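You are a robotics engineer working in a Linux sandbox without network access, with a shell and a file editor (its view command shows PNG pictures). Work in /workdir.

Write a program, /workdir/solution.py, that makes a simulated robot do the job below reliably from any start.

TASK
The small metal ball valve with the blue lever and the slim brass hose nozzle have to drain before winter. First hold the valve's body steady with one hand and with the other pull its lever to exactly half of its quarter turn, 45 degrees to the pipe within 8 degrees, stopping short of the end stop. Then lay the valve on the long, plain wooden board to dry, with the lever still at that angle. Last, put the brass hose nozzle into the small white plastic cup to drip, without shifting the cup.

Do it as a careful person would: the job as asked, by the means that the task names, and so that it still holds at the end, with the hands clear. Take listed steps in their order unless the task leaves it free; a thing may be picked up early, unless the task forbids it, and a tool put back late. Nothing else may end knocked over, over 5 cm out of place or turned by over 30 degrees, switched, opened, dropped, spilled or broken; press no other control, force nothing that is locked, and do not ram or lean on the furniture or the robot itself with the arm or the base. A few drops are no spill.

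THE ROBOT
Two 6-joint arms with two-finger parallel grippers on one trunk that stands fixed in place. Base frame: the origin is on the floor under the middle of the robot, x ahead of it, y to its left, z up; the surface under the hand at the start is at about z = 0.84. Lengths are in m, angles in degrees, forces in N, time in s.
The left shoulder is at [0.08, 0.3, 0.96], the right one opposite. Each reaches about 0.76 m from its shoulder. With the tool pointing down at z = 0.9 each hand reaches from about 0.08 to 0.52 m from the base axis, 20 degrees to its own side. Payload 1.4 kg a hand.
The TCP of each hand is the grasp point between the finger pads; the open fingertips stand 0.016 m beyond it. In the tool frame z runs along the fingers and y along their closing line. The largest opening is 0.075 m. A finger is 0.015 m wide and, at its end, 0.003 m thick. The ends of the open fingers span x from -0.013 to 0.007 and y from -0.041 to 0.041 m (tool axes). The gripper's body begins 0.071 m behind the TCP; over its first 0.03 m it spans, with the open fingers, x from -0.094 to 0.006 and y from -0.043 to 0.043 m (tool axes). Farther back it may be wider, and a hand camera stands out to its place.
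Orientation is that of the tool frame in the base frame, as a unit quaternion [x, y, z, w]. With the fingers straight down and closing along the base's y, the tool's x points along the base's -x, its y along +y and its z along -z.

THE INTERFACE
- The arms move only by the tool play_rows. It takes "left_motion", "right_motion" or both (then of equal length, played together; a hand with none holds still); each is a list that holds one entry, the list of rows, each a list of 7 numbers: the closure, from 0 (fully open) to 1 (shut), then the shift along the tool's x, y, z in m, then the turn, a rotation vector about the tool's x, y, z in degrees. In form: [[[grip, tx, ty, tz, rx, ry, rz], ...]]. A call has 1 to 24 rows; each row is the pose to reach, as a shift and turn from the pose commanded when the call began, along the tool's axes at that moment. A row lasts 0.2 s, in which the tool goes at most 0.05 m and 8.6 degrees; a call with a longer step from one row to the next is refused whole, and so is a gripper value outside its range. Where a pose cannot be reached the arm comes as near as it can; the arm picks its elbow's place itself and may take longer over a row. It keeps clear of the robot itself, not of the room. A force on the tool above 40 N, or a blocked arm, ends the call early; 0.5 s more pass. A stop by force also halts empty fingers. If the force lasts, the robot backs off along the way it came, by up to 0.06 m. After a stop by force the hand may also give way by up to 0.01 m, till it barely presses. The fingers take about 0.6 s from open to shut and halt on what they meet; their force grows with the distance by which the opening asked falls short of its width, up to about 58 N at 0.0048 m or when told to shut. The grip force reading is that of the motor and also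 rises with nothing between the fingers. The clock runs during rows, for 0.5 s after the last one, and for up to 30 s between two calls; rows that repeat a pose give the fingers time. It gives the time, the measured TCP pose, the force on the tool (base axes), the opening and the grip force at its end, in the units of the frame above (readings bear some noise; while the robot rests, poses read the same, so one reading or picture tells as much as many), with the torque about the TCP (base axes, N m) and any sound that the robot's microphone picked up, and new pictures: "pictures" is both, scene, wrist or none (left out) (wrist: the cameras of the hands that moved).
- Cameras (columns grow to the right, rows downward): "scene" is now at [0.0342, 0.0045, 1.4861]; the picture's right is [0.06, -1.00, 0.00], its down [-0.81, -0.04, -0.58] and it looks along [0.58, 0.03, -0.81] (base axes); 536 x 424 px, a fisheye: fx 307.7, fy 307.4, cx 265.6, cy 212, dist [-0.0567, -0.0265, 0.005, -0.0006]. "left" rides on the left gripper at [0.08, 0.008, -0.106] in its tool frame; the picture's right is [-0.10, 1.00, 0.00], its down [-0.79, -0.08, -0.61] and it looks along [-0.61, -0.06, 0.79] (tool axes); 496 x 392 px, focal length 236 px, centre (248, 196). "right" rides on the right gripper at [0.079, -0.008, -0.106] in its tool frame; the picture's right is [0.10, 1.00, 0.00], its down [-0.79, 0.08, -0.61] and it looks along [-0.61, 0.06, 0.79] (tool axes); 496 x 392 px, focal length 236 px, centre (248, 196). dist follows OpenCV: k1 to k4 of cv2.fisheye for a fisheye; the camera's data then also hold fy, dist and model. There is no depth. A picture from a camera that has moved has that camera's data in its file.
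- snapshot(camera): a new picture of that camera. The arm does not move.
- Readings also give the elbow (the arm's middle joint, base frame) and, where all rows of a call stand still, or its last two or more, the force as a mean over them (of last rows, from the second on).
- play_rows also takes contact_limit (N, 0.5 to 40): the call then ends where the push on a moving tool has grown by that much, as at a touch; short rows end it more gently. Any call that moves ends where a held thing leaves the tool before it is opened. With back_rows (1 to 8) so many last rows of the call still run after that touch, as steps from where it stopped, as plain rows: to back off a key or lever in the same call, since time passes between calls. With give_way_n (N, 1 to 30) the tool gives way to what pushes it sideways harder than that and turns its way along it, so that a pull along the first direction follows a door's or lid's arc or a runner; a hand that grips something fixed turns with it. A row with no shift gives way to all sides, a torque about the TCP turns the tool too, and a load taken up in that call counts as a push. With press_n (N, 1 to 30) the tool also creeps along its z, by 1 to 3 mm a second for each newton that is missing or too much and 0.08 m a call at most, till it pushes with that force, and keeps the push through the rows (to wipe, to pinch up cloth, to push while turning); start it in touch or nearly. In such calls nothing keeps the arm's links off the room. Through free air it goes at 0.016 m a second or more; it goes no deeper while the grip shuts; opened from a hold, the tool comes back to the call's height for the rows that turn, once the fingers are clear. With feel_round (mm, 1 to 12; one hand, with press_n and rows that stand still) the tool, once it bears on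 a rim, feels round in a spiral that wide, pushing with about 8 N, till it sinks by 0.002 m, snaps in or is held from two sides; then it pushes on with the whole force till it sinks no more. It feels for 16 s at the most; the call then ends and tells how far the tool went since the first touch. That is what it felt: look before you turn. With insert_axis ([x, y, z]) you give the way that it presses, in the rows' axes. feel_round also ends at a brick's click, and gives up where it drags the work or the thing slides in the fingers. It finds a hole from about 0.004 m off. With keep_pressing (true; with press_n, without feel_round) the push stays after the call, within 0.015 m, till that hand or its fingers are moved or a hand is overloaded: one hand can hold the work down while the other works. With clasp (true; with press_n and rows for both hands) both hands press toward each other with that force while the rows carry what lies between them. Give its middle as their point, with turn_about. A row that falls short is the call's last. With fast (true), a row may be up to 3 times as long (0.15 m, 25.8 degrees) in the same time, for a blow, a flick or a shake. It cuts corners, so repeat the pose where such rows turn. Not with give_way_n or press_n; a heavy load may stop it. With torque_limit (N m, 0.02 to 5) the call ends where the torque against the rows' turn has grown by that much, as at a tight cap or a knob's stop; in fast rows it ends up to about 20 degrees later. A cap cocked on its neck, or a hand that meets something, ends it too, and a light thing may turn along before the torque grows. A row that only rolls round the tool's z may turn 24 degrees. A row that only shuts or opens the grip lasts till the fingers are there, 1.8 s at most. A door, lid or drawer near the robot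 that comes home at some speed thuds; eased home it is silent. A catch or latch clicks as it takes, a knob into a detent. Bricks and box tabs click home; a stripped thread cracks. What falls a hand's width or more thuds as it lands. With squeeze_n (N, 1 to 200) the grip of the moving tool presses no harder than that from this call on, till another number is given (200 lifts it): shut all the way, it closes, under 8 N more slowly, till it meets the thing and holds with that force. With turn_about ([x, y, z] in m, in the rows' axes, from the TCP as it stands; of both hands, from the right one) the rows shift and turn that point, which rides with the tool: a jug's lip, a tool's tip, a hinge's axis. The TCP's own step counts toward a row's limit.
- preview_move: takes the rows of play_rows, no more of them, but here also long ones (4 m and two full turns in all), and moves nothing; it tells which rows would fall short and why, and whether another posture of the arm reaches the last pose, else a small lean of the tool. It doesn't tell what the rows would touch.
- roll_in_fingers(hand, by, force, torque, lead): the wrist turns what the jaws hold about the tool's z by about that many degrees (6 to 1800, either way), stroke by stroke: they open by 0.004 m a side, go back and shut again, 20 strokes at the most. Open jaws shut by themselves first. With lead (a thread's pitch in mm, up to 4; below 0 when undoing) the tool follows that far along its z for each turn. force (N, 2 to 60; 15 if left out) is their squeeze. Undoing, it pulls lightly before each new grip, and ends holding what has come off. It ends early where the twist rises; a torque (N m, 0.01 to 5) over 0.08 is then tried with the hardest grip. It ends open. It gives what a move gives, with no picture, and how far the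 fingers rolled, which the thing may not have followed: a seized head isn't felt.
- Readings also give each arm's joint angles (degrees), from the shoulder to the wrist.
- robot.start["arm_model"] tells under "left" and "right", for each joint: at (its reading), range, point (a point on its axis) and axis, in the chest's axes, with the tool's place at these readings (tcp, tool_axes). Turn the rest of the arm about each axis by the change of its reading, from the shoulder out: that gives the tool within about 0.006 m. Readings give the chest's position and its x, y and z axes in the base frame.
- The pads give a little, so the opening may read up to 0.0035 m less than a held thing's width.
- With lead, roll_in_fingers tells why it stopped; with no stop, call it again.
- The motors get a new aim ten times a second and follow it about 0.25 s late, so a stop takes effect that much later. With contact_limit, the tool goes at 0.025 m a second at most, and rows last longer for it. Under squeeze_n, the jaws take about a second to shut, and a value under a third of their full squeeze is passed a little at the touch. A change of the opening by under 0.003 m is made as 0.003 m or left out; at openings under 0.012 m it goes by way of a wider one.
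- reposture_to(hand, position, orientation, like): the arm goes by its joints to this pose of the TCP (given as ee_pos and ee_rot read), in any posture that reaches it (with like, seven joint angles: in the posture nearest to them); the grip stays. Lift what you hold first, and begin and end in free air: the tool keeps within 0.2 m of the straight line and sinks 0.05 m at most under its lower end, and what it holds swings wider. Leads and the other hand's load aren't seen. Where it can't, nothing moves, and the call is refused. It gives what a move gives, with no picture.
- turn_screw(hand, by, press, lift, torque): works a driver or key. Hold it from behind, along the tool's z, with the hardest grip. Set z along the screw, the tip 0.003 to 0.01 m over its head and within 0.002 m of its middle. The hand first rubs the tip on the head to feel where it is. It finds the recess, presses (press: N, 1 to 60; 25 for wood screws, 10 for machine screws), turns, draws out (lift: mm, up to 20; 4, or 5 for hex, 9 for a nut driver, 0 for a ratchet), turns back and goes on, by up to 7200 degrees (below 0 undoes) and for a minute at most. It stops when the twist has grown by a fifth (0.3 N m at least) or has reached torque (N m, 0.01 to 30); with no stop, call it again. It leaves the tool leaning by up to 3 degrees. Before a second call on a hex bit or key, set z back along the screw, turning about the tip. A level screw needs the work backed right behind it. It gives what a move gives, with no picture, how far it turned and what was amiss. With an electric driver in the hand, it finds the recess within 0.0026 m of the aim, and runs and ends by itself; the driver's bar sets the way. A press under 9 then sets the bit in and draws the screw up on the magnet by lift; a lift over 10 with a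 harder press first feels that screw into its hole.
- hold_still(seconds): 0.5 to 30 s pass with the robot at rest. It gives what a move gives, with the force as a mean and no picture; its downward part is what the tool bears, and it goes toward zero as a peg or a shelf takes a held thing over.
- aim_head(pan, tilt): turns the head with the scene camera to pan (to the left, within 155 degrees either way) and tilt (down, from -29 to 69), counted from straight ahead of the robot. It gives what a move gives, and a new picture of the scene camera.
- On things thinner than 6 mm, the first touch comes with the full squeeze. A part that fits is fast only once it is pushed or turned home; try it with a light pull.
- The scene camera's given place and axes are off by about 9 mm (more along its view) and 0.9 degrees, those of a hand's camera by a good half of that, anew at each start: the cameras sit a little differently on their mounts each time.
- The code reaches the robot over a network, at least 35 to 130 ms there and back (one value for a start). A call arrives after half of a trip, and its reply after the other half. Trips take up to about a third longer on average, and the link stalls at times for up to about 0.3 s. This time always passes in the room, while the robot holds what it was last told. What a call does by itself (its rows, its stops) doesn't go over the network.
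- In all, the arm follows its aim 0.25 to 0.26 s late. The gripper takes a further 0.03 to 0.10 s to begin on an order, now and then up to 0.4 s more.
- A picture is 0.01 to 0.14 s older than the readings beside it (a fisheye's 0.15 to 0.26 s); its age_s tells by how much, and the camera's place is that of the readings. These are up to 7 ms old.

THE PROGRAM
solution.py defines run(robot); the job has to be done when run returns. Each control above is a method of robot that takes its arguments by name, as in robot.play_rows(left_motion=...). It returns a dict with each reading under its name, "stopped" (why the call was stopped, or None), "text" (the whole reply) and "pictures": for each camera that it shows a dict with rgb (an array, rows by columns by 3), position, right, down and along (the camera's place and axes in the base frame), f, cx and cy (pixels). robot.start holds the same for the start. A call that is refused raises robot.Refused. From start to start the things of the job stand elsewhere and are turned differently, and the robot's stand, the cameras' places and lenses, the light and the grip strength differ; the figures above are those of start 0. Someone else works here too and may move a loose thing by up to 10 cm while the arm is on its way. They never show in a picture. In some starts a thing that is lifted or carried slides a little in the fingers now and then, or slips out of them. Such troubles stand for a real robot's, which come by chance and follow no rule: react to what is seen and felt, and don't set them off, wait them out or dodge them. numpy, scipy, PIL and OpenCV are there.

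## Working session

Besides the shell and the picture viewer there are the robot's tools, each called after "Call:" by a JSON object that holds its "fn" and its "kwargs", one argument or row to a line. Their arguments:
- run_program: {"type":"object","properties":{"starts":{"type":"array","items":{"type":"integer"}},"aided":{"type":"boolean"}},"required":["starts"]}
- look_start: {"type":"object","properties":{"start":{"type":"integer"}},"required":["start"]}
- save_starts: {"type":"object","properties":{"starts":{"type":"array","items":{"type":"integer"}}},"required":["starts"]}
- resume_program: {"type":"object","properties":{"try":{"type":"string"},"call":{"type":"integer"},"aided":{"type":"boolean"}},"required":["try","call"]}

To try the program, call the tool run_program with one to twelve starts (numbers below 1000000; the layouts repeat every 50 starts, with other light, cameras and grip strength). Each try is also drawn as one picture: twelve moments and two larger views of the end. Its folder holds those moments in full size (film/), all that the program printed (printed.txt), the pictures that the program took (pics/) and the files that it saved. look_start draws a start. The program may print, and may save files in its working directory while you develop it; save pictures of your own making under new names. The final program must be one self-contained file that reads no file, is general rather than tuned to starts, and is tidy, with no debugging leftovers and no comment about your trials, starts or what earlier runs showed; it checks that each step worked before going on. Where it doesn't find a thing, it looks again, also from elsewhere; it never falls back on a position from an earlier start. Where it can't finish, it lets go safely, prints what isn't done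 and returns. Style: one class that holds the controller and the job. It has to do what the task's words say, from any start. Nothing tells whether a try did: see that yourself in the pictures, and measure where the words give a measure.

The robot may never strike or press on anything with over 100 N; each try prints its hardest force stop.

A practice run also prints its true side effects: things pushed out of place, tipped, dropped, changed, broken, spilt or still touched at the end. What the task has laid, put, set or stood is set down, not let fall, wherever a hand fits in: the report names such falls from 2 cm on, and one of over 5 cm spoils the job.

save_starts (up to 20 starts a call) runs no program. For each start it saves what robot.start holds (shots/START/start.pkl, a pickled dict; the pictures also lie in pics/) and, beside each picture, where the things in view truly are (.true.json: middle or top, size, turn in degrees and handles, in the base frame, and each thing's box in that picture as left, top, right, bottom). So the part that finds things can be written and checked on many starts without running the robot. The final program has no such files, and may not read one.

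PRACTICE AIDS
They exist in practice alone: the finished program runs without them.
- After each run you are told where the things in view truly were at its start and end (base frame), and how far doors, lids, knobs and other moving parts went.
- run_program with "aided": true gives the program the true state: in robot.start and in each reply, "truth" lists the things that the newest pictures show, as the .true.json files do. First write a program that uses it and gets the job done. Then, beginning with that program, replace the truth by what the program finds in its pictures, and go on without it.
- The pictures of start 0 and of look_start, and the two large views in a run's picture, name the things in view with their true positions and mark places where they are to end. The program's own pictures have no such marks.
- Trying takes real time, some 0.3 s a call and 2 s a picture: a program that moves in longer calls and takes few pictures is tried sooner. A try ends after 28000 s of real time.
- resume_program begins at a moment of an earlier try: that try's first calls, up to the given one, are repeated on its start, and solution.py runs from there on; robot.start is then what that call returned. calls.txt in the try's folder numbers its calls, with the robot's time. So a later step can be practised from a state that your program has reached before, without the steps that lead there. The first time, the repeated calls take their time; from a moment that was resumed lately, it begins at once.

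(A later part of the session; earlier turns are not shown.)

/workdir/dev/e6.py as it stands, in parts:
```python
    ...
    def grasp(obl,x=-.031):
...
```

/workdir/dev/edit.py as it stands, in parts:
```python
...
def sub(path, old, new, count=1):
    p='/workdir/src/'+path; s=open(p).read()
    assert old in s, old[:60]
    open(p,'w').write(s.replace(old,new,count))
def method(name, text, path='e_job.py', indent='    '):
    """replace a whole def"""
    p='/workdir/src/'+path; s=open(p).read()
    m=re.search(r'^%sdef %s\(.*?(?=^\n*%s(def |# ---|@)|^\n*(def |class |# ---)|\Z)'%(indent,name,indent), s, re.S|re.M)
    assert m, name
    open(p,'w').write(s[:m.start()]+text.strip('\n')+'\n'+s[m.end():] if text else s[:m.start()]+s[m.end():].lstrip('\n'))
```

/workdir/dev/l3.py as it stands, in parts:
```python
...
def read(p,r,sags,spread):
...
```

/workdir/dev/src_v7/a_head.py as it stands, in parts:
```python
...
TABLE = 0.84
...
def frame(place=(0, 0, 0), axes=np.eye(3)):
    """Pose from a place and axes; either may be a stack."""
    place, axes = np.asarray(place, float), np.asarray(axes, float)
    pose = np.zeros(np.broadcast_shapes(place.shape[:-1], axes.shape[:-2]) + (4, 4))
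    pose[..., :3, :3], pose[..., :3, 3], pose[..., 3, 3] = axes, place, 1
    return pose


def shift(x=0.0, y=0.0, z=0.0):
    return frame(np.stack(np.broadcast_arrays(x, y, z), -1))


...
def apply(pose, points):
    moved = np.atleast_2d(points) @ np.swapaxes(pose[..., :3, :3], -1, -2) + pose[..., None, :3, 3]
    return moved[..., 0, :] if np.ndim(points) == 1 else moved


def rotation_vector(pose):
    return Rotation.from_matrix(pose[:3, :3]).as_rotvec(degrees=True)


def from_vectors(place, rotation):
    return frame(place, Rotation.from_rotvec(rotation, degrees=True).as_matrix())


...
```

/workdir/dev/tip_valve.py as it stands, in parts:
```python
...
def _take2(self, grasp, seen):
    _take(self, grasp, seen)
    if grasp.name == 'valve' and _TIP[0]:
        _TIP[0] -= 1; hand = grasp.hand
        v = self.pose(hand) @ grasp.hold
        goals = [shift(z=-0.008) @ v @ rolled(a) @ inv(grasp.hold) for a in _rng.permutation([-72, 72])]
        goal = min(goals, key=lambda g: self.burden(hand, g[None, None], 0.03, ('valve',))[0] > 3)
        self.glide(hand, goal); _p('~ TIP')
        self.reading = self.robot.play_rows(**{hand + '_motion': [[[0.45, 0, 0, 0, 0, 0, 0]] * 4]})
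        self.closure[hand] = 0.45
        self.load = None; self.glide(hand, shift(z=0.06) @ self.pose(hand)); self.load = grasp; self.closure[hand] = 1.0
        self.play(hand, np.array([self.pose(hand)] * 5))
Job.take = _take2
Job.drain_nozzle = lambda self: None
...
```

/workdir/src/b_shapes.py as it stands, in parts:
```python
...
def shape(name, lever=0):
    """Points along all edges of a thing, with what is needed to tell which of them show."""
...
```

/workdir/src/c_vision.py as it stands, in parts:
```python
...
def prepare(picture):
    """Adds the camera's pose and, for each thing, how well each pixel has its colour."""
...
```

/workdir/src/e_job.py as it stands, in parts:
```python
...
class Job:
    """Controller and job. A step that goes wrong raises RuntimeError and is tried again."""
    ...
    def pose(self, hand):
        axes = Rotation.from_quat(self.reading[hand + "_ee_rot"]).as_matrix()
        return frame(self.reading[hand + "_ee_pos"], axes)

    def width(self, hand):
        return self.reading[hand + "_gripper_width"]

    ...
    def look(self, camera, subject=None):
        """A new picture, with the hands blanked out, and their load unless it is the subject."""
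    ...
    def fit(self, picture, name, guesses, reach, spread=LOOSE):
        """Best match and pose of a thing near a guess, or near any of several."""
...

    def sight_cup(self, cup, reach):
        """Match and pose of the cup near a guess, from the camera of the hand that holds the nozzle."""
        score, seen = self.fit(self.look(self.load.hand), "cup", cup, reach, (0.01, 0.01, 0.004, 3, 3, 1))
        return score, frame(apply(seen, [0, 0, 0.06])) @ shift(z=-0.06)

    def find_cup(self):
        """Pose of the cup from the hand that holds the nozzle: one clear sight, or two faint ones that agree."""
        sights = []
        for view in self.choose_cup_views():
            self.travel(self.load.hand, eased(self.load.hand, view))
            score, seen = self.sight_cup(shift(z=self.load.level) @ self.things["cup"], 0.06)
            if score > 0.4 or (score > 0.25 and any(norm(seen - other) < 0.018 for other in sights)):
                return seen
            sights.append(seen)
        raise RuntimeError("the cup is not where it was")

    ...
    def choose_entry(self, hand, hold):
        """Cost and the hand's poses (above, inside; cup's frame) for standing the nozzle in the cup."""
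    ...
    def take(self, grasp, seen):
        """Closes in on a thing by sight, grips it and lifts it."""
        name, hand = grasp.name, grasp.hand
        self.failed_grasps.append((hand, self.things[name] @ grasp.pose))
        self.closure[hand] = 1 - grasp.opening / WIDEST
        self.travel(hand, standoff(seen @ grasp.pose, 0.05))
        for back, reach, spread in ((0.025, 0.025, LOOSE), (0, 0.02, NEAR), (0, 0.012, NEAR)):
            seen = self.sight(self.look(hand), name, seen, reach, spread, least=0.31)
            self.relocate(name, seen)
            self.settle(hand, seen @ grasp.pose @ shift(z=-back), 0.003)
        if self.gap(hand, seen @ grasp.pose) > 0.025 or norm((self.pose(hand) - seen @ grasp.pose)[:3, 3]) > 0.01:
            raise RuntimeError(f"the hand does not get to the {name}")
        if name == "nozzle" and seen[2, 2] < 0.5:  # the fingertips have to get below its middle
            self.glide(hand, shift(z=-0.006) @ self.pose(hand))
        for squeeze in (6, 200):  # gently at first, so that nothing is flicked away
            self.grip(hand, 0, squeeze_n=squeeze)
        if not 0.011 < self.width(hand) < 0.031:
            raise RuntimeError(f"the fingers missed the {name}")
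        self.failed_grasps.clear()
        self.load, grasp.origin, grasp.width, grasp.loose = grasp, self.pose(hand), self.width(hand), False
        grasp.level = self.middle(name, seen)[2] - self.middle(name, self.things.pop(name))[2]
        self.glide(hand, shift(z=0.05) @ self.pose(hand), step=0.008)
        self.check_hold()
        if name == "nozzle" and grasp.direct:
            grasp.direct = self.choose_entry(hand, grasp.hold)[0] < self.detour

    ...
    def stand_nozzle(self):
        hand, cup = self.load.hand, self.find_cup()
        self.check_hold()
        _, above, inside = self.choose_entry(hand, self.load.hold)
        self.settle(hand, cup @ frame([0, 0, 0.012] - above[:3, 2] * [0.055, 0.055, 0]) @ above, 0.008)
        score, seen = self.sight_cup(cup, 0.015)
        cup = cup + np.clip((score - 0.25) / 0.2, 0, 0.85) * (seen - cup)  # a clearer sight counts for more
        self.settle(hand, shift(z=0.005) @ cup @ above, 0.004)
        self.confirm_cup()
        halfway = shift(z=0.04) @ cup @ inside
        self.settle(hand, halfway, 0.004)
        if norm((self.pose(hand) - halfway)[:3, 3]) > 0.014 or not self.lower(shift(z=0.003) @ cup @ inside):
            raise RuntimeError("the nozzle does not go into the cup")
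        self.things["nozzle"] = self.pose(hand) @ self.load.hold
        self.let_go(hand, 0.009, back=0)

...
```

```bash
cd /workdir && python3 - <<'EOF'
import sys; sys.path.insert(0,'dev')
from edit import *
method('sight_cup','''
    def sight_cup(self, cup, reach):
        """Trust (0 to 1) and pose of the cup near a guess, from the camera of the hand that holds the nozzle.

        The cup stands upright, so the lean that it shows tells how the hand is skewed from its reading.
        """
        load, picture = self.load, self.look(self.load.hand)
        hand = picture["tool"]
        picture["pose"] = hand @ load.skew @ inv(hand) @ picture["pose"]
        score, seen = self.fit(picture, "cup", cup, reach, (0.01, 0.01, 0.004, 3, 3, 1))
        trust = np.clip((score - 0.25) / 0.2, 0, 0.9)
        righting = from_vectors((0, 0, 0), trust * np.degrees(np.cross(seen[:3, 2], (0, 0, 1)) @ hand[:3, :3]))
        load.skew = righting @ load.skew
        return trust, frame(apply(hand @ righting @ inv(hand) @ seen, [0, 0, 0.06]) - [0, 0, 0.06])
''')
sub('e_job.py','''            score, seen = self.sight_cup(shift(z=self.load.level) @ self.things["cup"], 0.06)
            if score > 0.4 or (score > 0.25 and any(''','''            trust, seen = self.sight_cup(shift(z=self.load.level) @ self.things["cup"], 0.06)
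            if trust > 0.75 or (trust > 0 and any(''')
sub('e_job.py','''        score, seen = self.sight_cup(cup, 0.015)
        cup = cup + np.clip((score - 0.25) / 0.2, 0, 0.85) * (seen - cup)  # a clearer sight counts for more
''','''        trust, seen = self.sight_cup(cup, 0.015)
        cup = cup + trust * (seen - cup)
''')
sub('e_job.py','''        _, above, inside = self.choose_entry(hand, self.load.hold)
''','''        _, above, inside = self.choose_entry(hand, self.load.skew @ self.load.hold)
''')
sub('e_job.py','''        self.load, grasp.origin, grasp.width, grasp.loose = grasp, self.pose(hand), self.width(hand), False
''','''        self.load = grasp
        grasp.origin, grasp.width, grasp.loose, grasp.skew = self.pose(hand), self.width(hand), False, np.eye(4)
''')
EOF
cat > dev/cupvar4.py <<'EOF'
import os; os.environ['OMP_NUM_THREADS']='1'; os.environ['OPENBLAS_NUM_THREADS']='1'
import sys,glob,pickle
exec(''.join(open('/workdir/src/'+f).read() for f in ('a_head.py','b_shapes.py','c_vision.py','d_arm.py','e_job.py')))
PAIRS,_=pickle.load(open('/workdir/dev/cup3.pkl','rb')); job=Job.__new__(Job); job.lever=0; E=[];Tl=[];M=shape('nozzle')['middle']
def P(d):
    p=prepare(d['pic']); p.update(pose=d['pic']['pose'],free=d['free'].astype(np.float32)); return p
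for a,b in PAIRS:
    job.load=SimpleNamespace(hand='left',skew=np.eye(4)); job.look=lambda h:P(a)
    t1,c=job.sight_cup(frame([*a['guess'][:2,3],TABLE+a['level']]),.06); k1=job.load.skew
    job.look=lambda h:P(b); t2,s=job.sight_cup(c,.015); c=c+t2*(s-c); T=b['pic']['tool']
    n=T@job.load.skew@inv(T)@b['noz']; e=(c[:3,3]-apply(n,M))-(b['ref']-apply(b['noz'],M)); E.append(e*1000)
    if np.hypot(*e[:2])>.005: print(a['run'],round(t1,2),round(t2,2),(e*1000).round(),rotation_vector(k1).round(),rotation_vector(job.load.skew).round())
E=np.array(E); print(np.percentile(np.hypot(*E[:,:2].T),[50,75,90,97]).round(1),E.mean(0).round(1),E.std(0).round(1))
EOF
python3 dev/cupvar4.py && dev/build.sh dev/dbg.py
```

```text
039_start35 0.9 0.9 [-2.  6.  3.] [-2.  1.  1.] [-2.  2.  1.]
040_start25 0.9 0.9 [-13.   6.   6.] [-1.  4.  1.] [-1.  5.  1.]
040_start25 0.9 0.9 [-13.  18.   8.] [ 1.  4. -1.] [ 1.  4. -1.]
[ 2.2  3.   4.9 10.3] [-1.3  1.2  1.2] [2.7 3.2 1.5]
```

Call:
{"fn": "run_program", "kwargs": {
  "starts": [173,174,176,177,178,179,180,181,216,201],
  "aided": true
}}

```text
start 173: the program ran to its end; ended at 212 s after 140 calls; force stops 0; side effects: none; picture: runs/044_start173/film.png
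truly, at the start (base frame, m): ball valve middle [0.55, -0.15, 0.862], turned -159.0 degrees; ball valve lever middle [0.536, -0.155, 0.888], turned to 0.0 degrees (shut 90.0, open 0.0); oak shelf board middle [0.427, 0.02, 0.85], turned -99.0 degrees; hose nozzle middle [0.611, -0.015, 0.882], turned 10.0 degrees; mixing cup middle [0.609, 0.119, 0.873], turned 102.0 degrees; chore list middle [0.585, -0.33, 0.84], its own corners [[0.634, -0.256, 0.84], [0.524, -0.265, 0.84], [0.536, -0.405, 0.84], [0.646, -0.395, 0.84]], 100% lying open; trailer hubcap middle [0.49, -0.6, 0.853], turned -90.0 degrees; tin of paste wax middle [0.78, -0.31, 0.853], turned 90.0 degrees; wheel cloth middle [0.727, -0.497, 0.843], its own corners [[0.796, -0.572, 0.844], [0.799, -0.433, 0.843], [0.661, -0.425, 0.845], [0.658, -0.564, 0.843]], 100% lying open; sanding block middle [0.79, -0.15, 0.855], turned 90.0 degrees
truly, at the end (base frame, m): ball valve middle [0.433, 0.02, 0.882], turned 80.0 degrees; ball valve lever middle [0.445, 0.028, 0.908], turned to 45.3 degrees (shut 90.0, open 0.0); oak shelf board middle [0.427, 0.02, 0.85], turned -99.0 degrees; hose nozzle middle [0.613, 0.123, 0.887], turned 4.0 degrees; mixing cup middle [0.609, 0.119, 0.873], turned 102.0 degrees; chore list middle [0.585, -0.33, 0.84], its own corners [[0.634, -0.256, 0.84], [0.524, -0.265, 0.84], [0.536, -0.405, 0.84], [0.646, -0.395, 0.84]], 100% lying open; trailer hubcap middle [0.49, -0.6, 0.853], turned -90.0 degrees
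truly, parts that move: ball valve lever turns from 90 (shut) to 0 (open) degrees: 0 at the start, 0 to 45.3 on the way, 45.3 at the end
Done.

start 174: the program ran to its end; ended at 181 s after 116 calls; force stops 0; side effects: none; picture: runs/044_start174/film.png
truly, at the start (base frame, m): ball valve middle [0.545, 0.035, 0.862], turned -33.0 degrees; ball valve lever middle [0.558, 0.027, 0.888], turned to 0.0 degrees (shut 90.0, open 0.0); oak shelf board middle [0.421, 0.08, 0.85], turned -90.0 degrees; hose nozzle middle [0.666, -0.06, 0.882], turned 109.0 degrees; mixing cup middle [0.616, 0.183, 0.873], turned 45.0 degrees; chore list middle [0.585, -0.28, 0.84], its own corners [[0.634, -0.206, 0.84], [0.524, -0.215, 0.84], [0.536, -0.355, 0.84], [0.646, -0.345, 0.84]], 100% lying open; trailer hubcap middle [0.49, -0.55, 0.853], turned -90.0 degrees; wheel cloth middle [0.727, -0.447, 0.843], its own corners [[0.796, -0.522, 0.844], [0.799, -0.383, 0.843], [0.661, -0.375, 0.845], [0.658, -0.514, 0.843]], 100% lying open; waxing brush middle [0.731, 0.107, 0.882], turned 90.0 degrees; tin of paste wax middle [0.78, -0.26, 0.853], turned 90.0 degrees; sanding block middle [0.79, -0.1, 0.855], turned 90.0 degrees
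truly, at the end (base frame, m): ball valve middle [0.424, 0.084, 0.882], turned 96.0 degrees; ball valve lever middle [0.433, 0.096, 0.908], turned to 44.7 degrees (shut 90.0, open 0.0); oak shelf board middle [0.421, 0.08, 0.85], turned -90.0 degrees; hose nozzle middle [0.621, 0.189, 0.887], turned 87.0 degrees; mixing cup middle [0.616, 0.183, 0.873], turned 45.0 degrees; trailer hubcap middle [0.49, -0.55, 0.853], turned -90.0 degrees; chore list middle [0.585, -0.28, 0.84], its own corners [[0.634, -0.206, 0.84], [0.524, -0.215, 0.84], [0.536, -0.355, 0.84], [0.646, -0.345, 0.84]], 100% lying open; wheel cloth middle [0.727, -0.447, 0.843], its own corners [[0.796, -0.522, 0.844], [0.799, -0.383, 0.843], [0.661, -0.375, 0.845], [0.658, -0.514, 0.843]], 100% lying open
truly, parts that move: ball valve lever turns from 90 (shut) to 0 (open) degrees: 0 at the start, 0 to 44.7 on the way, 44.7 at the end
Done.

start 176: the program ran to its end; ended at 185 s after 125 calls; force stops 0; side effects: none; picture: runs/044_start176/film.png
truly, at the start (base frame, m): ball valve middle [0.586, -0.125, 0.862], turned 42.0 degrees; ball valve lever middle [0.597, -0.115, 0.888], turned to 0.0 degrees (shut 90.0, open 0.0); oak shelf board middle [0.408, 0.076, 0.85], turned -83.0 degrees; hose nozzle middle [0.531, 0.053, 0.882], turned -123.0 degrees; mixing cup middle [0.591, 0.145, 0.873], turned -21.0 degrees; chore list middle [0.535, -0.33, 0.84], its own corners [[0.584, -0.256, 0.84], [0.474, -0.265, 0.84], [0.486, -0.405, 0.84], [0.596, -0.395, 0.84]], 100% lying open; trailer hubcap middle [0.44, -0.6, 0.853], turned -90.0 degrees; tin of paste wax middle [0.73, -0.31, 0.853], turned 90.0 degrees; wheel cloth middle [0.677, -0.497, 0.843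], its own corners [[0.746, -0.572, 0.844], [0.749, -0.433, 0.843], [0.611, -0.425, 0.845], [0.608, -0.564, 0.843]], 100% lying open; sanding block middle [0.74, -0.15, 0.855], turned 90.0 degrees; waxing brush middle [0.72, 0.088, 0.882], turned 90.0 degrees
truly, at the end (base frame, m): ball valve middle [0.439, 0.066, 0.882], turned 89.0 degrees; ball valve lever middle [0.45, 0.076, 0.908], turned to 45.1 degrees (shut 90.0, open 0.0); oak shelf board middle [0.408, 0.076, 0.85], turned -83.0 degrees; hose nozzle middle [0.595, 0.148, 0.887], turned -135.0 degrees; mixing cup middle [0.591, 0.145, 0.873], turned -21.0 degrees; chore list middle [0.535, -0.33, 0.84], its own corners [[0.584, -0.256, 0.84], [0.474, -0.265, 0.84], [0.486, -0.405, 0.84], [0.596, -0.395, 0.84]], 100% lying open; trailer hubcap middle [0.44, -0.6, 0.853], turned -90.0 degrees; wheel cloth middle [0.677, -0.497, 0.843], its own corners [[0.746, -0.572, 0.844], [0.749, -0.433, 0.843], [0.611, -0.425, 0.845], [0.608, -0.564, 0.843]], 100% lying open; tin of paste wax middle [0.73, -0.31, 0.853], turned 90.0 degrees
truly, parts that move: ball valve lever turns from 90 (shut) to 0 (open) degrees: 0 at the start, 0 to 45.1 on the way, 45.1 at the end
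Done.

start 177: the program ran to its end; ended at 236 s after 152 calls; force stops 0; side effects: none; picture: runs/044_start177/film.png
truly, at the start (base frame, m): ball valve middle [0.538, -0.153, 0.862], turned -157.0 degrees; ball valve lever middle [0.524, -0.159, 0.888], turned to 0.0 degrees (shut 90.0, open 0.0); oak shelf board middle [0.439, 0.047, 0.85], turned 86.0 degrees; hose nozzle middle [0.654, -0.09, 0.882], turned -24.0 degrees; mixing cup middle [0.561, 0.027, 0.873], turned -160.0 degrees; chore list middle [0.585, -0.33, 0.84], its own corners [[0.634, -0.256, 0.84], [0.524, -0.265, 0.84], [0.536, -0.405, 0.84], [0.646, -0.395, 0.84]], 100% lying open; trailer hubcap middle [0.49, -0.6, 0.853], turned -90.0 degrees; tin of paste wax middle [0.78, -0.31, 0.853], turned 90.0 degrees; wheel cloth middle [0.727, -0.497, 0.843], its own corners [[0.796, -0.572, 0.844], [0.799, -0.433, 0.843], [0.661, -0.425, 0.845], [0.658, -0.564, 0.843]], 100% lying open; sanding block middle [0.79, -0.15, 0.855], turned 90.0 degrees; waxing brush middle [0.77, 0.091, 0.882], turned 90.0 degrees
truly, at the end (base frame, m): ball valve middle [0.439, 0.039, 0.882], turned 87.0 degrees; ball valve lever middle [0.45, 0.049, 0.908], turned to 43.3 degrees (shut 90.0, open 0.0); oak shelf board middle [0.439, 0.047, 0.85], turned 86.0 degrees; hose nozzle middle [0.566, 0.029, 0.887], turned 17.0 degrees; mixing cup middle [0.561, 0.027, 0.873], turned -160.0 degrees; chore list middle [0.585, -0.33, 0.84], its own corners [[0.634, -0.256, 0.84], [0.524, -0.265, 0.84], [0.536, -0.405, 0.84], [0.646, -0.395, 0.84]], 100% lying open; trailer hubcap middle [0.49, -0.6, 0.853], turned -90.0 degrees
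truly, parts that move: ball valve lever turns from 90 (shut) to 0 (open) degrees: 0 at the start, 0 to 43.4 on the way, 43.3 at the end; spray bottle trigger turns from 0 (shut) to 20 (open) degrees: -0 at the start, -0 to -0 on the way, -0 at the end
Done.

start 178: the program ran to its end; ended at 179 s after 115 calls; force stops 0; side effects: none; picture: runs/044_start178/film.png
truly, at the start (base frame, m): ball valve middle [0.476, -0.166, 0.862], turned -33.0 degrees; ball valve lever middle [0.489, -0.174, 0.888], turned to 0.0 degrees (shut 90.0, open 0.0); oak shelf board middle [0.452, 0.073, 0.85], turned 73.0 degrees; hose nozzle middle [0.574, 0.05, 0.882], turned 25.0 degrees; mixing cup middle [0.643, 0.166, 0.873], turned 55.0 degrees; chore list middle [0.585, -0.28, 0.84], its own corners [[0.634, -0.206, 0.84], [0.524, -0.215, 0.84], [0.536, -0.355, 0.84], [0.646, -0.345, 0.84]], 100% lying open; trailer hubcap middle [0.49, -0.55, 0.853], turned -90.0 degrees; wheel cloth middle [0.727, -0.447, 0.843], its own corners [[0.796, -0.522, 0.844], [0.799, -0.383, 0.843], [0.661, -0.375, 0.845], [0.658, -0.514, 0.843]], 100% lying open; tin of paste wax middle [0.78, -0.26, 0.853], turned 90.0 degrees; sanding block middle [0.79, -0.1, 0.855], turned 90.0 degrees; waxing brush middle [0.77, 0.062, 0.882], turned 90.0 degrees
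truly, at the end (base frame, m): ball valve middle [0.463, 0.086, 0.882], turned 67.0 degrees; ball valve lever middle [0.476, 0.091, 0.908], turned to 45.4 degrees (shut 90.0, open 0.0); oak shelf board middle [0.452, 0.073, 0.85], turned 73.0 degrees; hose nozzle middle [0.645, 0.17, 0.887], turned 85.0 degrees; mixing cup middle [0.643, 0.166, 0.873], turned 55.0 degrees; trailer hubcap middle [0.49, -0.55, 0.853], turned -90.0 degrees; chore list middle [0.585, -0.28, 0.84], its own corners [[0.634, -0.206, 0.84], [0.524, -0.215, 0.84], [0.536, -0.355, 0.84], [0.646, -0.345, 0.84]], 100% lying open; wheel cloth middle [0.727, -0.447, 0.843], its own corners [[0.796, -0.522, 0.844], [0.799, -0.383, 0.843], [0.661, -0.375, 0.845], [0.658, -0.514, 0.843]], 100% lying open
truly, parts that move: ball valve lever turns from 90 (shut) to 0 (open) degrees: 0 at the start, 0 to 45.4 on the way, 45.4 at the end
Done.

start 179: the program ran to its end; ended at 526 s after 288 calls; force stops 0; side effects: none; picture: runs/044_start179/film.png
truly, at the start (base frame, m): ball valve middle [0.508, -0.209, 0.862], turned 156.0 degrees; ball valve lever middle [0.494, -0.203, 0.888], turned to 0.0 degrees (shut 90.0, open 0.0); oak shelf board middle [0.441, 0.054, 0.85], turned 97.0 degrees; hose nozzle middle [0.554, -0.031, 0.882], turned 58.0 degrees; mixing cup middle [0.57, 0.136, 0.873], turned 41.0 degrees; chore list middle [0.535, -0.33, 0.84], its own corners [[0.584, -0.256, 0.84], [0.474, -0.265, 0.84], [0.486, -0.405, 0.84], [0.596, -0.395, 0.84]], 100% lying open; trailer hubcap middle [0.44, -0.6, 0.853], turned -90.0 degrees; tin of paste wax middle [0.73, -0.31, 0.853], turned 90.0 degrees; wheel cloth middle [0.677, -0.497, 0.843], its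 own corners [[0.746, -0.572, 0.844], [0.749, -0.433, 0.843], [0.611, -0.425, 0.845], [0.608, -0.564, 0.843]], 100% lying open; sanding block middle [0.74, -0.15, 0.855], turned 90.0 degrees; waxing brush middle [0.72, 0.018, 0.882], turned 90.0 degrees
truly, at the end (base frame, m): ball valve middle [0.441, 0.061, 0.882], turned 97.0 degrees; ball valve lever middle [0.45, 0.073, 0.908], turned to 44.0 degrees (shut 90.0, open 0.0); oak shelf board middle [0.441, 0.054, 0.85], turned 97.0 degrees; hose nozzle middle [0.577, 0.143, 0.887], turned -30.0 degrees; mixing cup middle [0.572, 0.135, 0.873], turned 41.0 degrees; chore list middle [0.535, -0.33, 0.84], its own corners [[0.584, -0.256, 0.84], [0.474, -0.265, 0.84], [0.486, -0.405, 0.84], [0.596, -0.395, 0.84]], 100% lying open; trailer hubcap middle [0.44, -0.6, 0.853], turned -90.0 degrees; wheel cloth middle [0.677, -0.497, 0.843], its own corners [[0.746, -0.572, 0.844], [0.749, -0.433, 0.843], [0.611, -0.425, 0.845], [0.608, -0.564, 0.843]], 100% lying open; tin of paste wax middle [0.73, -0.31, 0.853], turned 90.0 degrees
truly, parts that move: ball valve lever turns from 90 (shut) to 0 (open) degrees: 0 at the start, 0 to 44 on the way, 44 at the end; spray bottle trigger turns from 0 (shut) to 20 (open) degrees: -0 at the start, -0 to -0 on the way, -0 at the end
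Done.

start 180: the program ran to its end; ended at 267 s after 162 calls; force stops 0; side effects: none; picture: runs/044_start180/film.png
truly, at the start (base frame, m): ball valve middle [0.522, -0.177, 0.862], turned -82.0 degrees; ball valve lever middle [0.524, -0.192, 0.888], turned to 0.0 degrees (shut 90.0, open 0.0); oak shelf board middle [0.427, 0.034, 0.85], turned 99.0 degrees; hose nozzle middle [0.628, -0.09, 0.882], turned -63.0 degrees; mixing cup middle [0.639, 0.158, 0.873], turned 161.0 degrees; chore list middle [0.535, -0.33, 0.84], its own corners [[0.584, -0.256, 0.84], [0.474, -0.265, 0.84], [0.486, -0.405, 0.84], [0.596, -0.395, 0.84]], 100% lying open; trailer hubcap middle [0.44, -0.6, 0.853], turned -90.0 degrees; tin of paste wax middle [0.73, -0.31, 0.853], turned 90.0 degrees; wheel cloth middle [0.677, -0.497, 0.843], its own corners [[0.746, -0.572, 0.844], [0.749, -0.433, 0.843], [0.611, -0.425, 0.845], [0.608, -0.564, 0.843]], 100% lying open; sanding block middle [0.74, -0.15, 0.855], turned 90.0 degrees
truly, at the end (base frame, m): ball valve middle [0.43, 0.03, 0.882], turned 97.0 degrees; ball valve lever middle [0.439, 0.042, 0.908], turned to 44.3 degrees (shut 90.0, open 0.0); oak shelf board middle [0.427, 0.034, 0.85], turned 99.0 degrees; hose nozzle middle [0.644, 0.153, 0.887], turned -53.0 degrees; mixing cup middle [0.639, 0.158, 0.873], turned 161.0 degrees; chore list middle [0.535, -0.33, 0.84], its own corners [[0.584, -0.256, 0.84], [0.474, -0.265, 0.84], [0.486, -0.405, 0.84], [0.596, -0.395, 0.84]], 100% lying open; trailer hubcap middle [0.44, -0.6, 0.853], turned -90.0 degrees; wheel cloth middle [0.677, -0.497, 0.843], its own corners [[0.746, -0.572, 0.844], [0.749, -0.433, 0.843], [0.611,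 -0.425, 0.845], [0.608, -0.564, 0.843]], 100% lying open; tin of paste wax middle [0.73, -0.31, 0.853], turned 90.0 degrees
truly, parts that move: ball valve lever turns from 90 (shut) to 0 (open) degrees: 0 at the start, 0 to 44.3 on the way, 44.3 at the end
Done.

start 181: the program ran to its end; ended at 182 s after 122 calls; force stops 0; side effects: none; picture: runs/044_start181/film.png
truly, at the start (base frame, m): ball valve middle [0.466, -0.101, 0.862], turned 23.0 degrees; ball valve lever middle [0.48, -0.095, 0.888], turned to 0.0 degrees (shut 90.0, open 0.0); oak shelf board middle [0.41, 0.076, 0.85], turned -90.0 degrees; hose nozzle middle [0.618, 0.109, 0.882], turned -12.0 degrees; mixing cup middle [0.52, 0.13, 0.873], turned 40.0 degrees; chore list middle [0.535, -0.33, 0.84], its own corners [[0.584, -0.256, 0.84], [0.474, -0.265, 0.84], [0.486, -0.405, 0.84], [0.596, -0.395, 0.84]], 100% lying open; trailer hubcap middle [0.44, -0.6, 0.853], turned -90.0 degrees; tin of paste wax middle [0.73, -0.31, 0.853], turned 90.0 degrees; wheel cloth middle [0.677, -0.497, 0.843], its own corners [[0.746, -0.572, 0.844], [0.749, -0.433, 0.843], [0.611, -0.425, 0.845], [0.608, -0.564, 0.843]], 100% lying open; sanding block middle [0.74, -0.15, 0.855], turned 90.0 degrees; waxing brush middle [0.72, 0.103, 0.882], turned 90.0 degrees
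truly, at the end (base frame, m): ball valve middle [0.411, 0.084, 0.882], turned 86.0 degrees; ball valve lever middle [0.423, 0.093, 0.908], turned to 45.5 degrees (shut 90.0, open 0.0); oak shelf board middle [0.41, 0.076, 0.85], turned -90.0 degrees; hose nozzle middle [0.522, 0.132, 0.887], turned -32.0 degrees; mixing cup middle [0.52, 0.13, 0.873], turned 40.0 degrees; chore list middle [0.535, -0.33, 0.84], its own corners [[0.584, -0.256, 0.84], [0.474, -0.265, 0.84], [0.486, -0.405, 0.84], [0.596, -0.395, 0.84]], 100% lying open; trailer hubcap middle [0.44, -0.6, 0.853], turned -90.0 degrees; wheel cloth middle [0.677, -0.497, 0.843], its own corners [[0.746, -0.572, 0.844], [0.749, -0.433, 0.843], [0.611, -0.425, 0.845], [0.608, -0.564, 0.843]], 100% lying open; tin of paste wax middle [0.73, -0.31, 0.853], turned 90.0 degrees
truly, parts that move: ball valve lever turns from 90 (shut) to 0 (open) degrees: 0 at the start, 0 to 45.5 on the way, 45.5 at the end
Done.

start 216: the program ran to its end; ended at 275 s after 162 calls; force stops 0; side effects: none; picture: runs/044_start216/film.png
truly, at the start (base frame, m): ball valve middle [0.584, -0.123, 0.862], turned 177.0 degrees; ball valve lever middle [0.569, -0.122, 0.888], turned to 0.0 degrees (shut 90.0, open 0.0); oak shelf board middle [0.46, 0.033, 0.85], turned -90.0 degrees; hose nozzle middle [0.644, 0.0, 0.882], turned -67.0 degrees; mixing cup middle [0.601, 0.095, 0.873], turned -61.0 degrees; chore list middle [0.585, -0.28, 0.84], its own corners [[0.634, -0.206, 0.84], [0.524, -0.215, 0.84], [0.536, -0.355, 0.84], [0.646, -0.345, 0.84]], 100% lying open; trailer hubcap middle [0.49, -0.55, 0.853], turned -90.0 degrees; wheel cloth middle [0.727, -0.447, 0.843], its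 own corners [[0.796, -0.522, 0.844], [0.799, -0.383, 0.843], [0.661, -0.375, 0.845], [0.658, -0.514, 0.843]], 100% lying open; tin of paste wax middle [0.78, -0.26, 0.853], turned 90.0 degrees; sanding block middle [0.79, -0.1, 0.855], turned 90.0 degrees; waxing brush middle [0.77, 0.06, 0.882], turned 90.0 degrees
truly, at the end (base frame, m): ball valve middle [0.454, 0.052, 0.882], turned 90.0 degrees; ball valve lever middle [0.464, 0.063, 0.908], turned to 43.6 degrees (shut 90.0, open 0.0); oak shelf board middle [0.46, 0.033, 0.85], turned -90.0 degrees; hose nozzle middle [0.602, 0.089, 0.887], turned -35.0 degrees; mixing cup middle [0.601, 0.095, 0.873], turned -61.0 degrees; trailer hubcap middle [0.49, -0.55, 0.853], turned -90.0 degrees; chore list middle [0.585, -0.28, 0.84], its own corners [[0.634, -0.206, 0.84], [0.524, -0.215, 0.84], [0.536, -0.355, 0.84], [0.646, -0.345, 0.84]], 100% lying open; wheel cloth middle [0.727, -0.447, 0.843], its own corners [[0.796, -0.522, 0.844], [0.799, -0.383, 0.843], [0.661, -0.375, 0.845], [0.658, -0.514, 0.843]], 100% lying open
truly, parts that move: ball valve lever turns from 90 (shut) to 0 (open) degrees: 0 at the start, 0 to 43.6 on the way, 43.6 at the end; spray bottle trigger turns from 0 (shut) to 20 (open) degrees: -0 at the start, -0 to -0 on the way, -0 at the end
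Done.

start 201: the program ran to its end; ended at 190 s after 120 calls; force stops 0; side effects: none; picture: runs/044_start201/film.png
truly, at the start (base frame, m): ball valve middle [0.617, -0.078, 0.862], turned 20.0 degrees; ball valve lever middle [0.631, -0.073, 0.888], turned to 0.0 degrees (shut 90.0, open 0.0); oak shelf board middle [0.456, 0.076, 0.85], turned 62.0 degrees; hose nozzle middle [0.709, 0.034, 0.882], turned -7.0 degrees; mixing cup middle [0.61, 0.083, 0.873], turned -31.0 degrees; chore list middle [0.585, -0.28, 0.84], its own corners [[0.634, -0.206, 0.84], [0.524, -0.215, 0.84], [0.536, -0.355, 0.84], [0.646, -0.345, 0.84]], 100% lying open; trailer hubcap middle [0.49, -0.55, 0.853], turned -90.0 degrees; wheel cloth middle [0.727, -0.447, 0.843], its own corners [[0.796, -0.522, 0.844], [0.799, -0.383, 0.843], [0.661, -0.375, 0.845], [0.658, -0.514, 0.843]], 100% lying open; tin of paste wax middle [0.78, -0.26, 0.853], turned 90.0 degrees; sanding block middle [0.79, -0.1, 0.855], turned 90.0 degrees
truly, at the end (base frame, m): ball valve middle [0.45, 0.087, 0.882], turned 64.0 degrees; ball valve lever middle [0.465, 0.091, 0.908], turned to 45.2 degrees (shut 90.0, open 0.0); oak shelf board middle [0.456, 0.076, 0.85], turned 62.0 degrees; hose nozzle middle [0.612, 0.083, 0.887], turned -80.0 degrees; mixing cup middle [0.61, 0.083, 0.873], turned -31.0 degrees; trailer hubcap middle [0.49, -0.55, 0.853], turned -90.0 degrees; chore list middle [0.585, -0.28, 0.84], its own corners [[0.634, -0.206, 0.84], [0.524, -0.215, 0.84], [0.536, -0.355, 0.84], [0.646, -0.345, 0.84]], 100% lying open; wheel cloth middle [0.727, -0.447, 0.843], its own corners [[0.796, -0.522, 0.844], [0.799, -0.383, 0.843], [0.661, -0.375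, 0.845], [0.658, -0.514, 0.843]], 100% lying open
truly, parts that move: ball valve lever turns from 90 (shut) to 0 (open) degrees: 0 at the start, 0 to 45.2 on the way, 45.2 at the end; second garage door section turns from -4 (shut) to 100 (open) degrees: 0 at the start, 0 to 0 on the way, 0 at the end
Done.
```

```bash
cd /workdir && python3 dev/sum.py 044_start179 044_start176 2>&1 | head -60; wc -l src/*.py; ls runs | tail -5
```

```text
044_start179 Done. cup 2
   take:v,r,c3.00,o75,- h[32 0 20|38 w26] ~~ STOP stopped in row 11 (ri 
   !48 travel: the valve slipped
   take:v,l,c5.78,o52,- h[31 10 23|12 w25] rel(z0.866 t23) take:v,r,c7.36,o52,- h[-31 10 23|15 w26] rel(z0.866 t23) take:v,r,c0.00,o75,D h[-32 0 16|42 w26] L0/0.0 L43/44.0 h[-31 0 16|42 w26] rel(z0.884 t4) take:n,l,c0.01,o75,D h[3 0 63|45 w16] ~~ STOP stopped in row 4 (lef 
   !340 stand_nozzle/find_cup/travel: the nozzle slipped
   take:n,r,c4.09,o75,- h[-2 0 1|31 w27] h[-2 0 0|31 w27] rel(z0.858 t85) take:n,l,c3.71,o75,D h[-8 0 56|75 w18] h[-12 1 59|69 w18] rel(z0.888 t9)
044_start176 Done. cup 0
   take:v,r,c0.00,o75,D h[-33 -1 24|55 w26] L0/0.0 L45/45.1 h[-34 -1 23|55 w26] rel(z0.891 t16) take:n,l,c0.04,o75,D h[0 0 63|51 w17] h[-1 1 63|52 w17] rel(z0.887 t1)
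   79 src/a_head.py
   71 src/b_shapes.py
  206 src/c_vision.py
  101 src/d_arm.py
  899 src/e_job.py
 1356 total
044_start179
044_start180
044_start181
044_start201
044_start216
```

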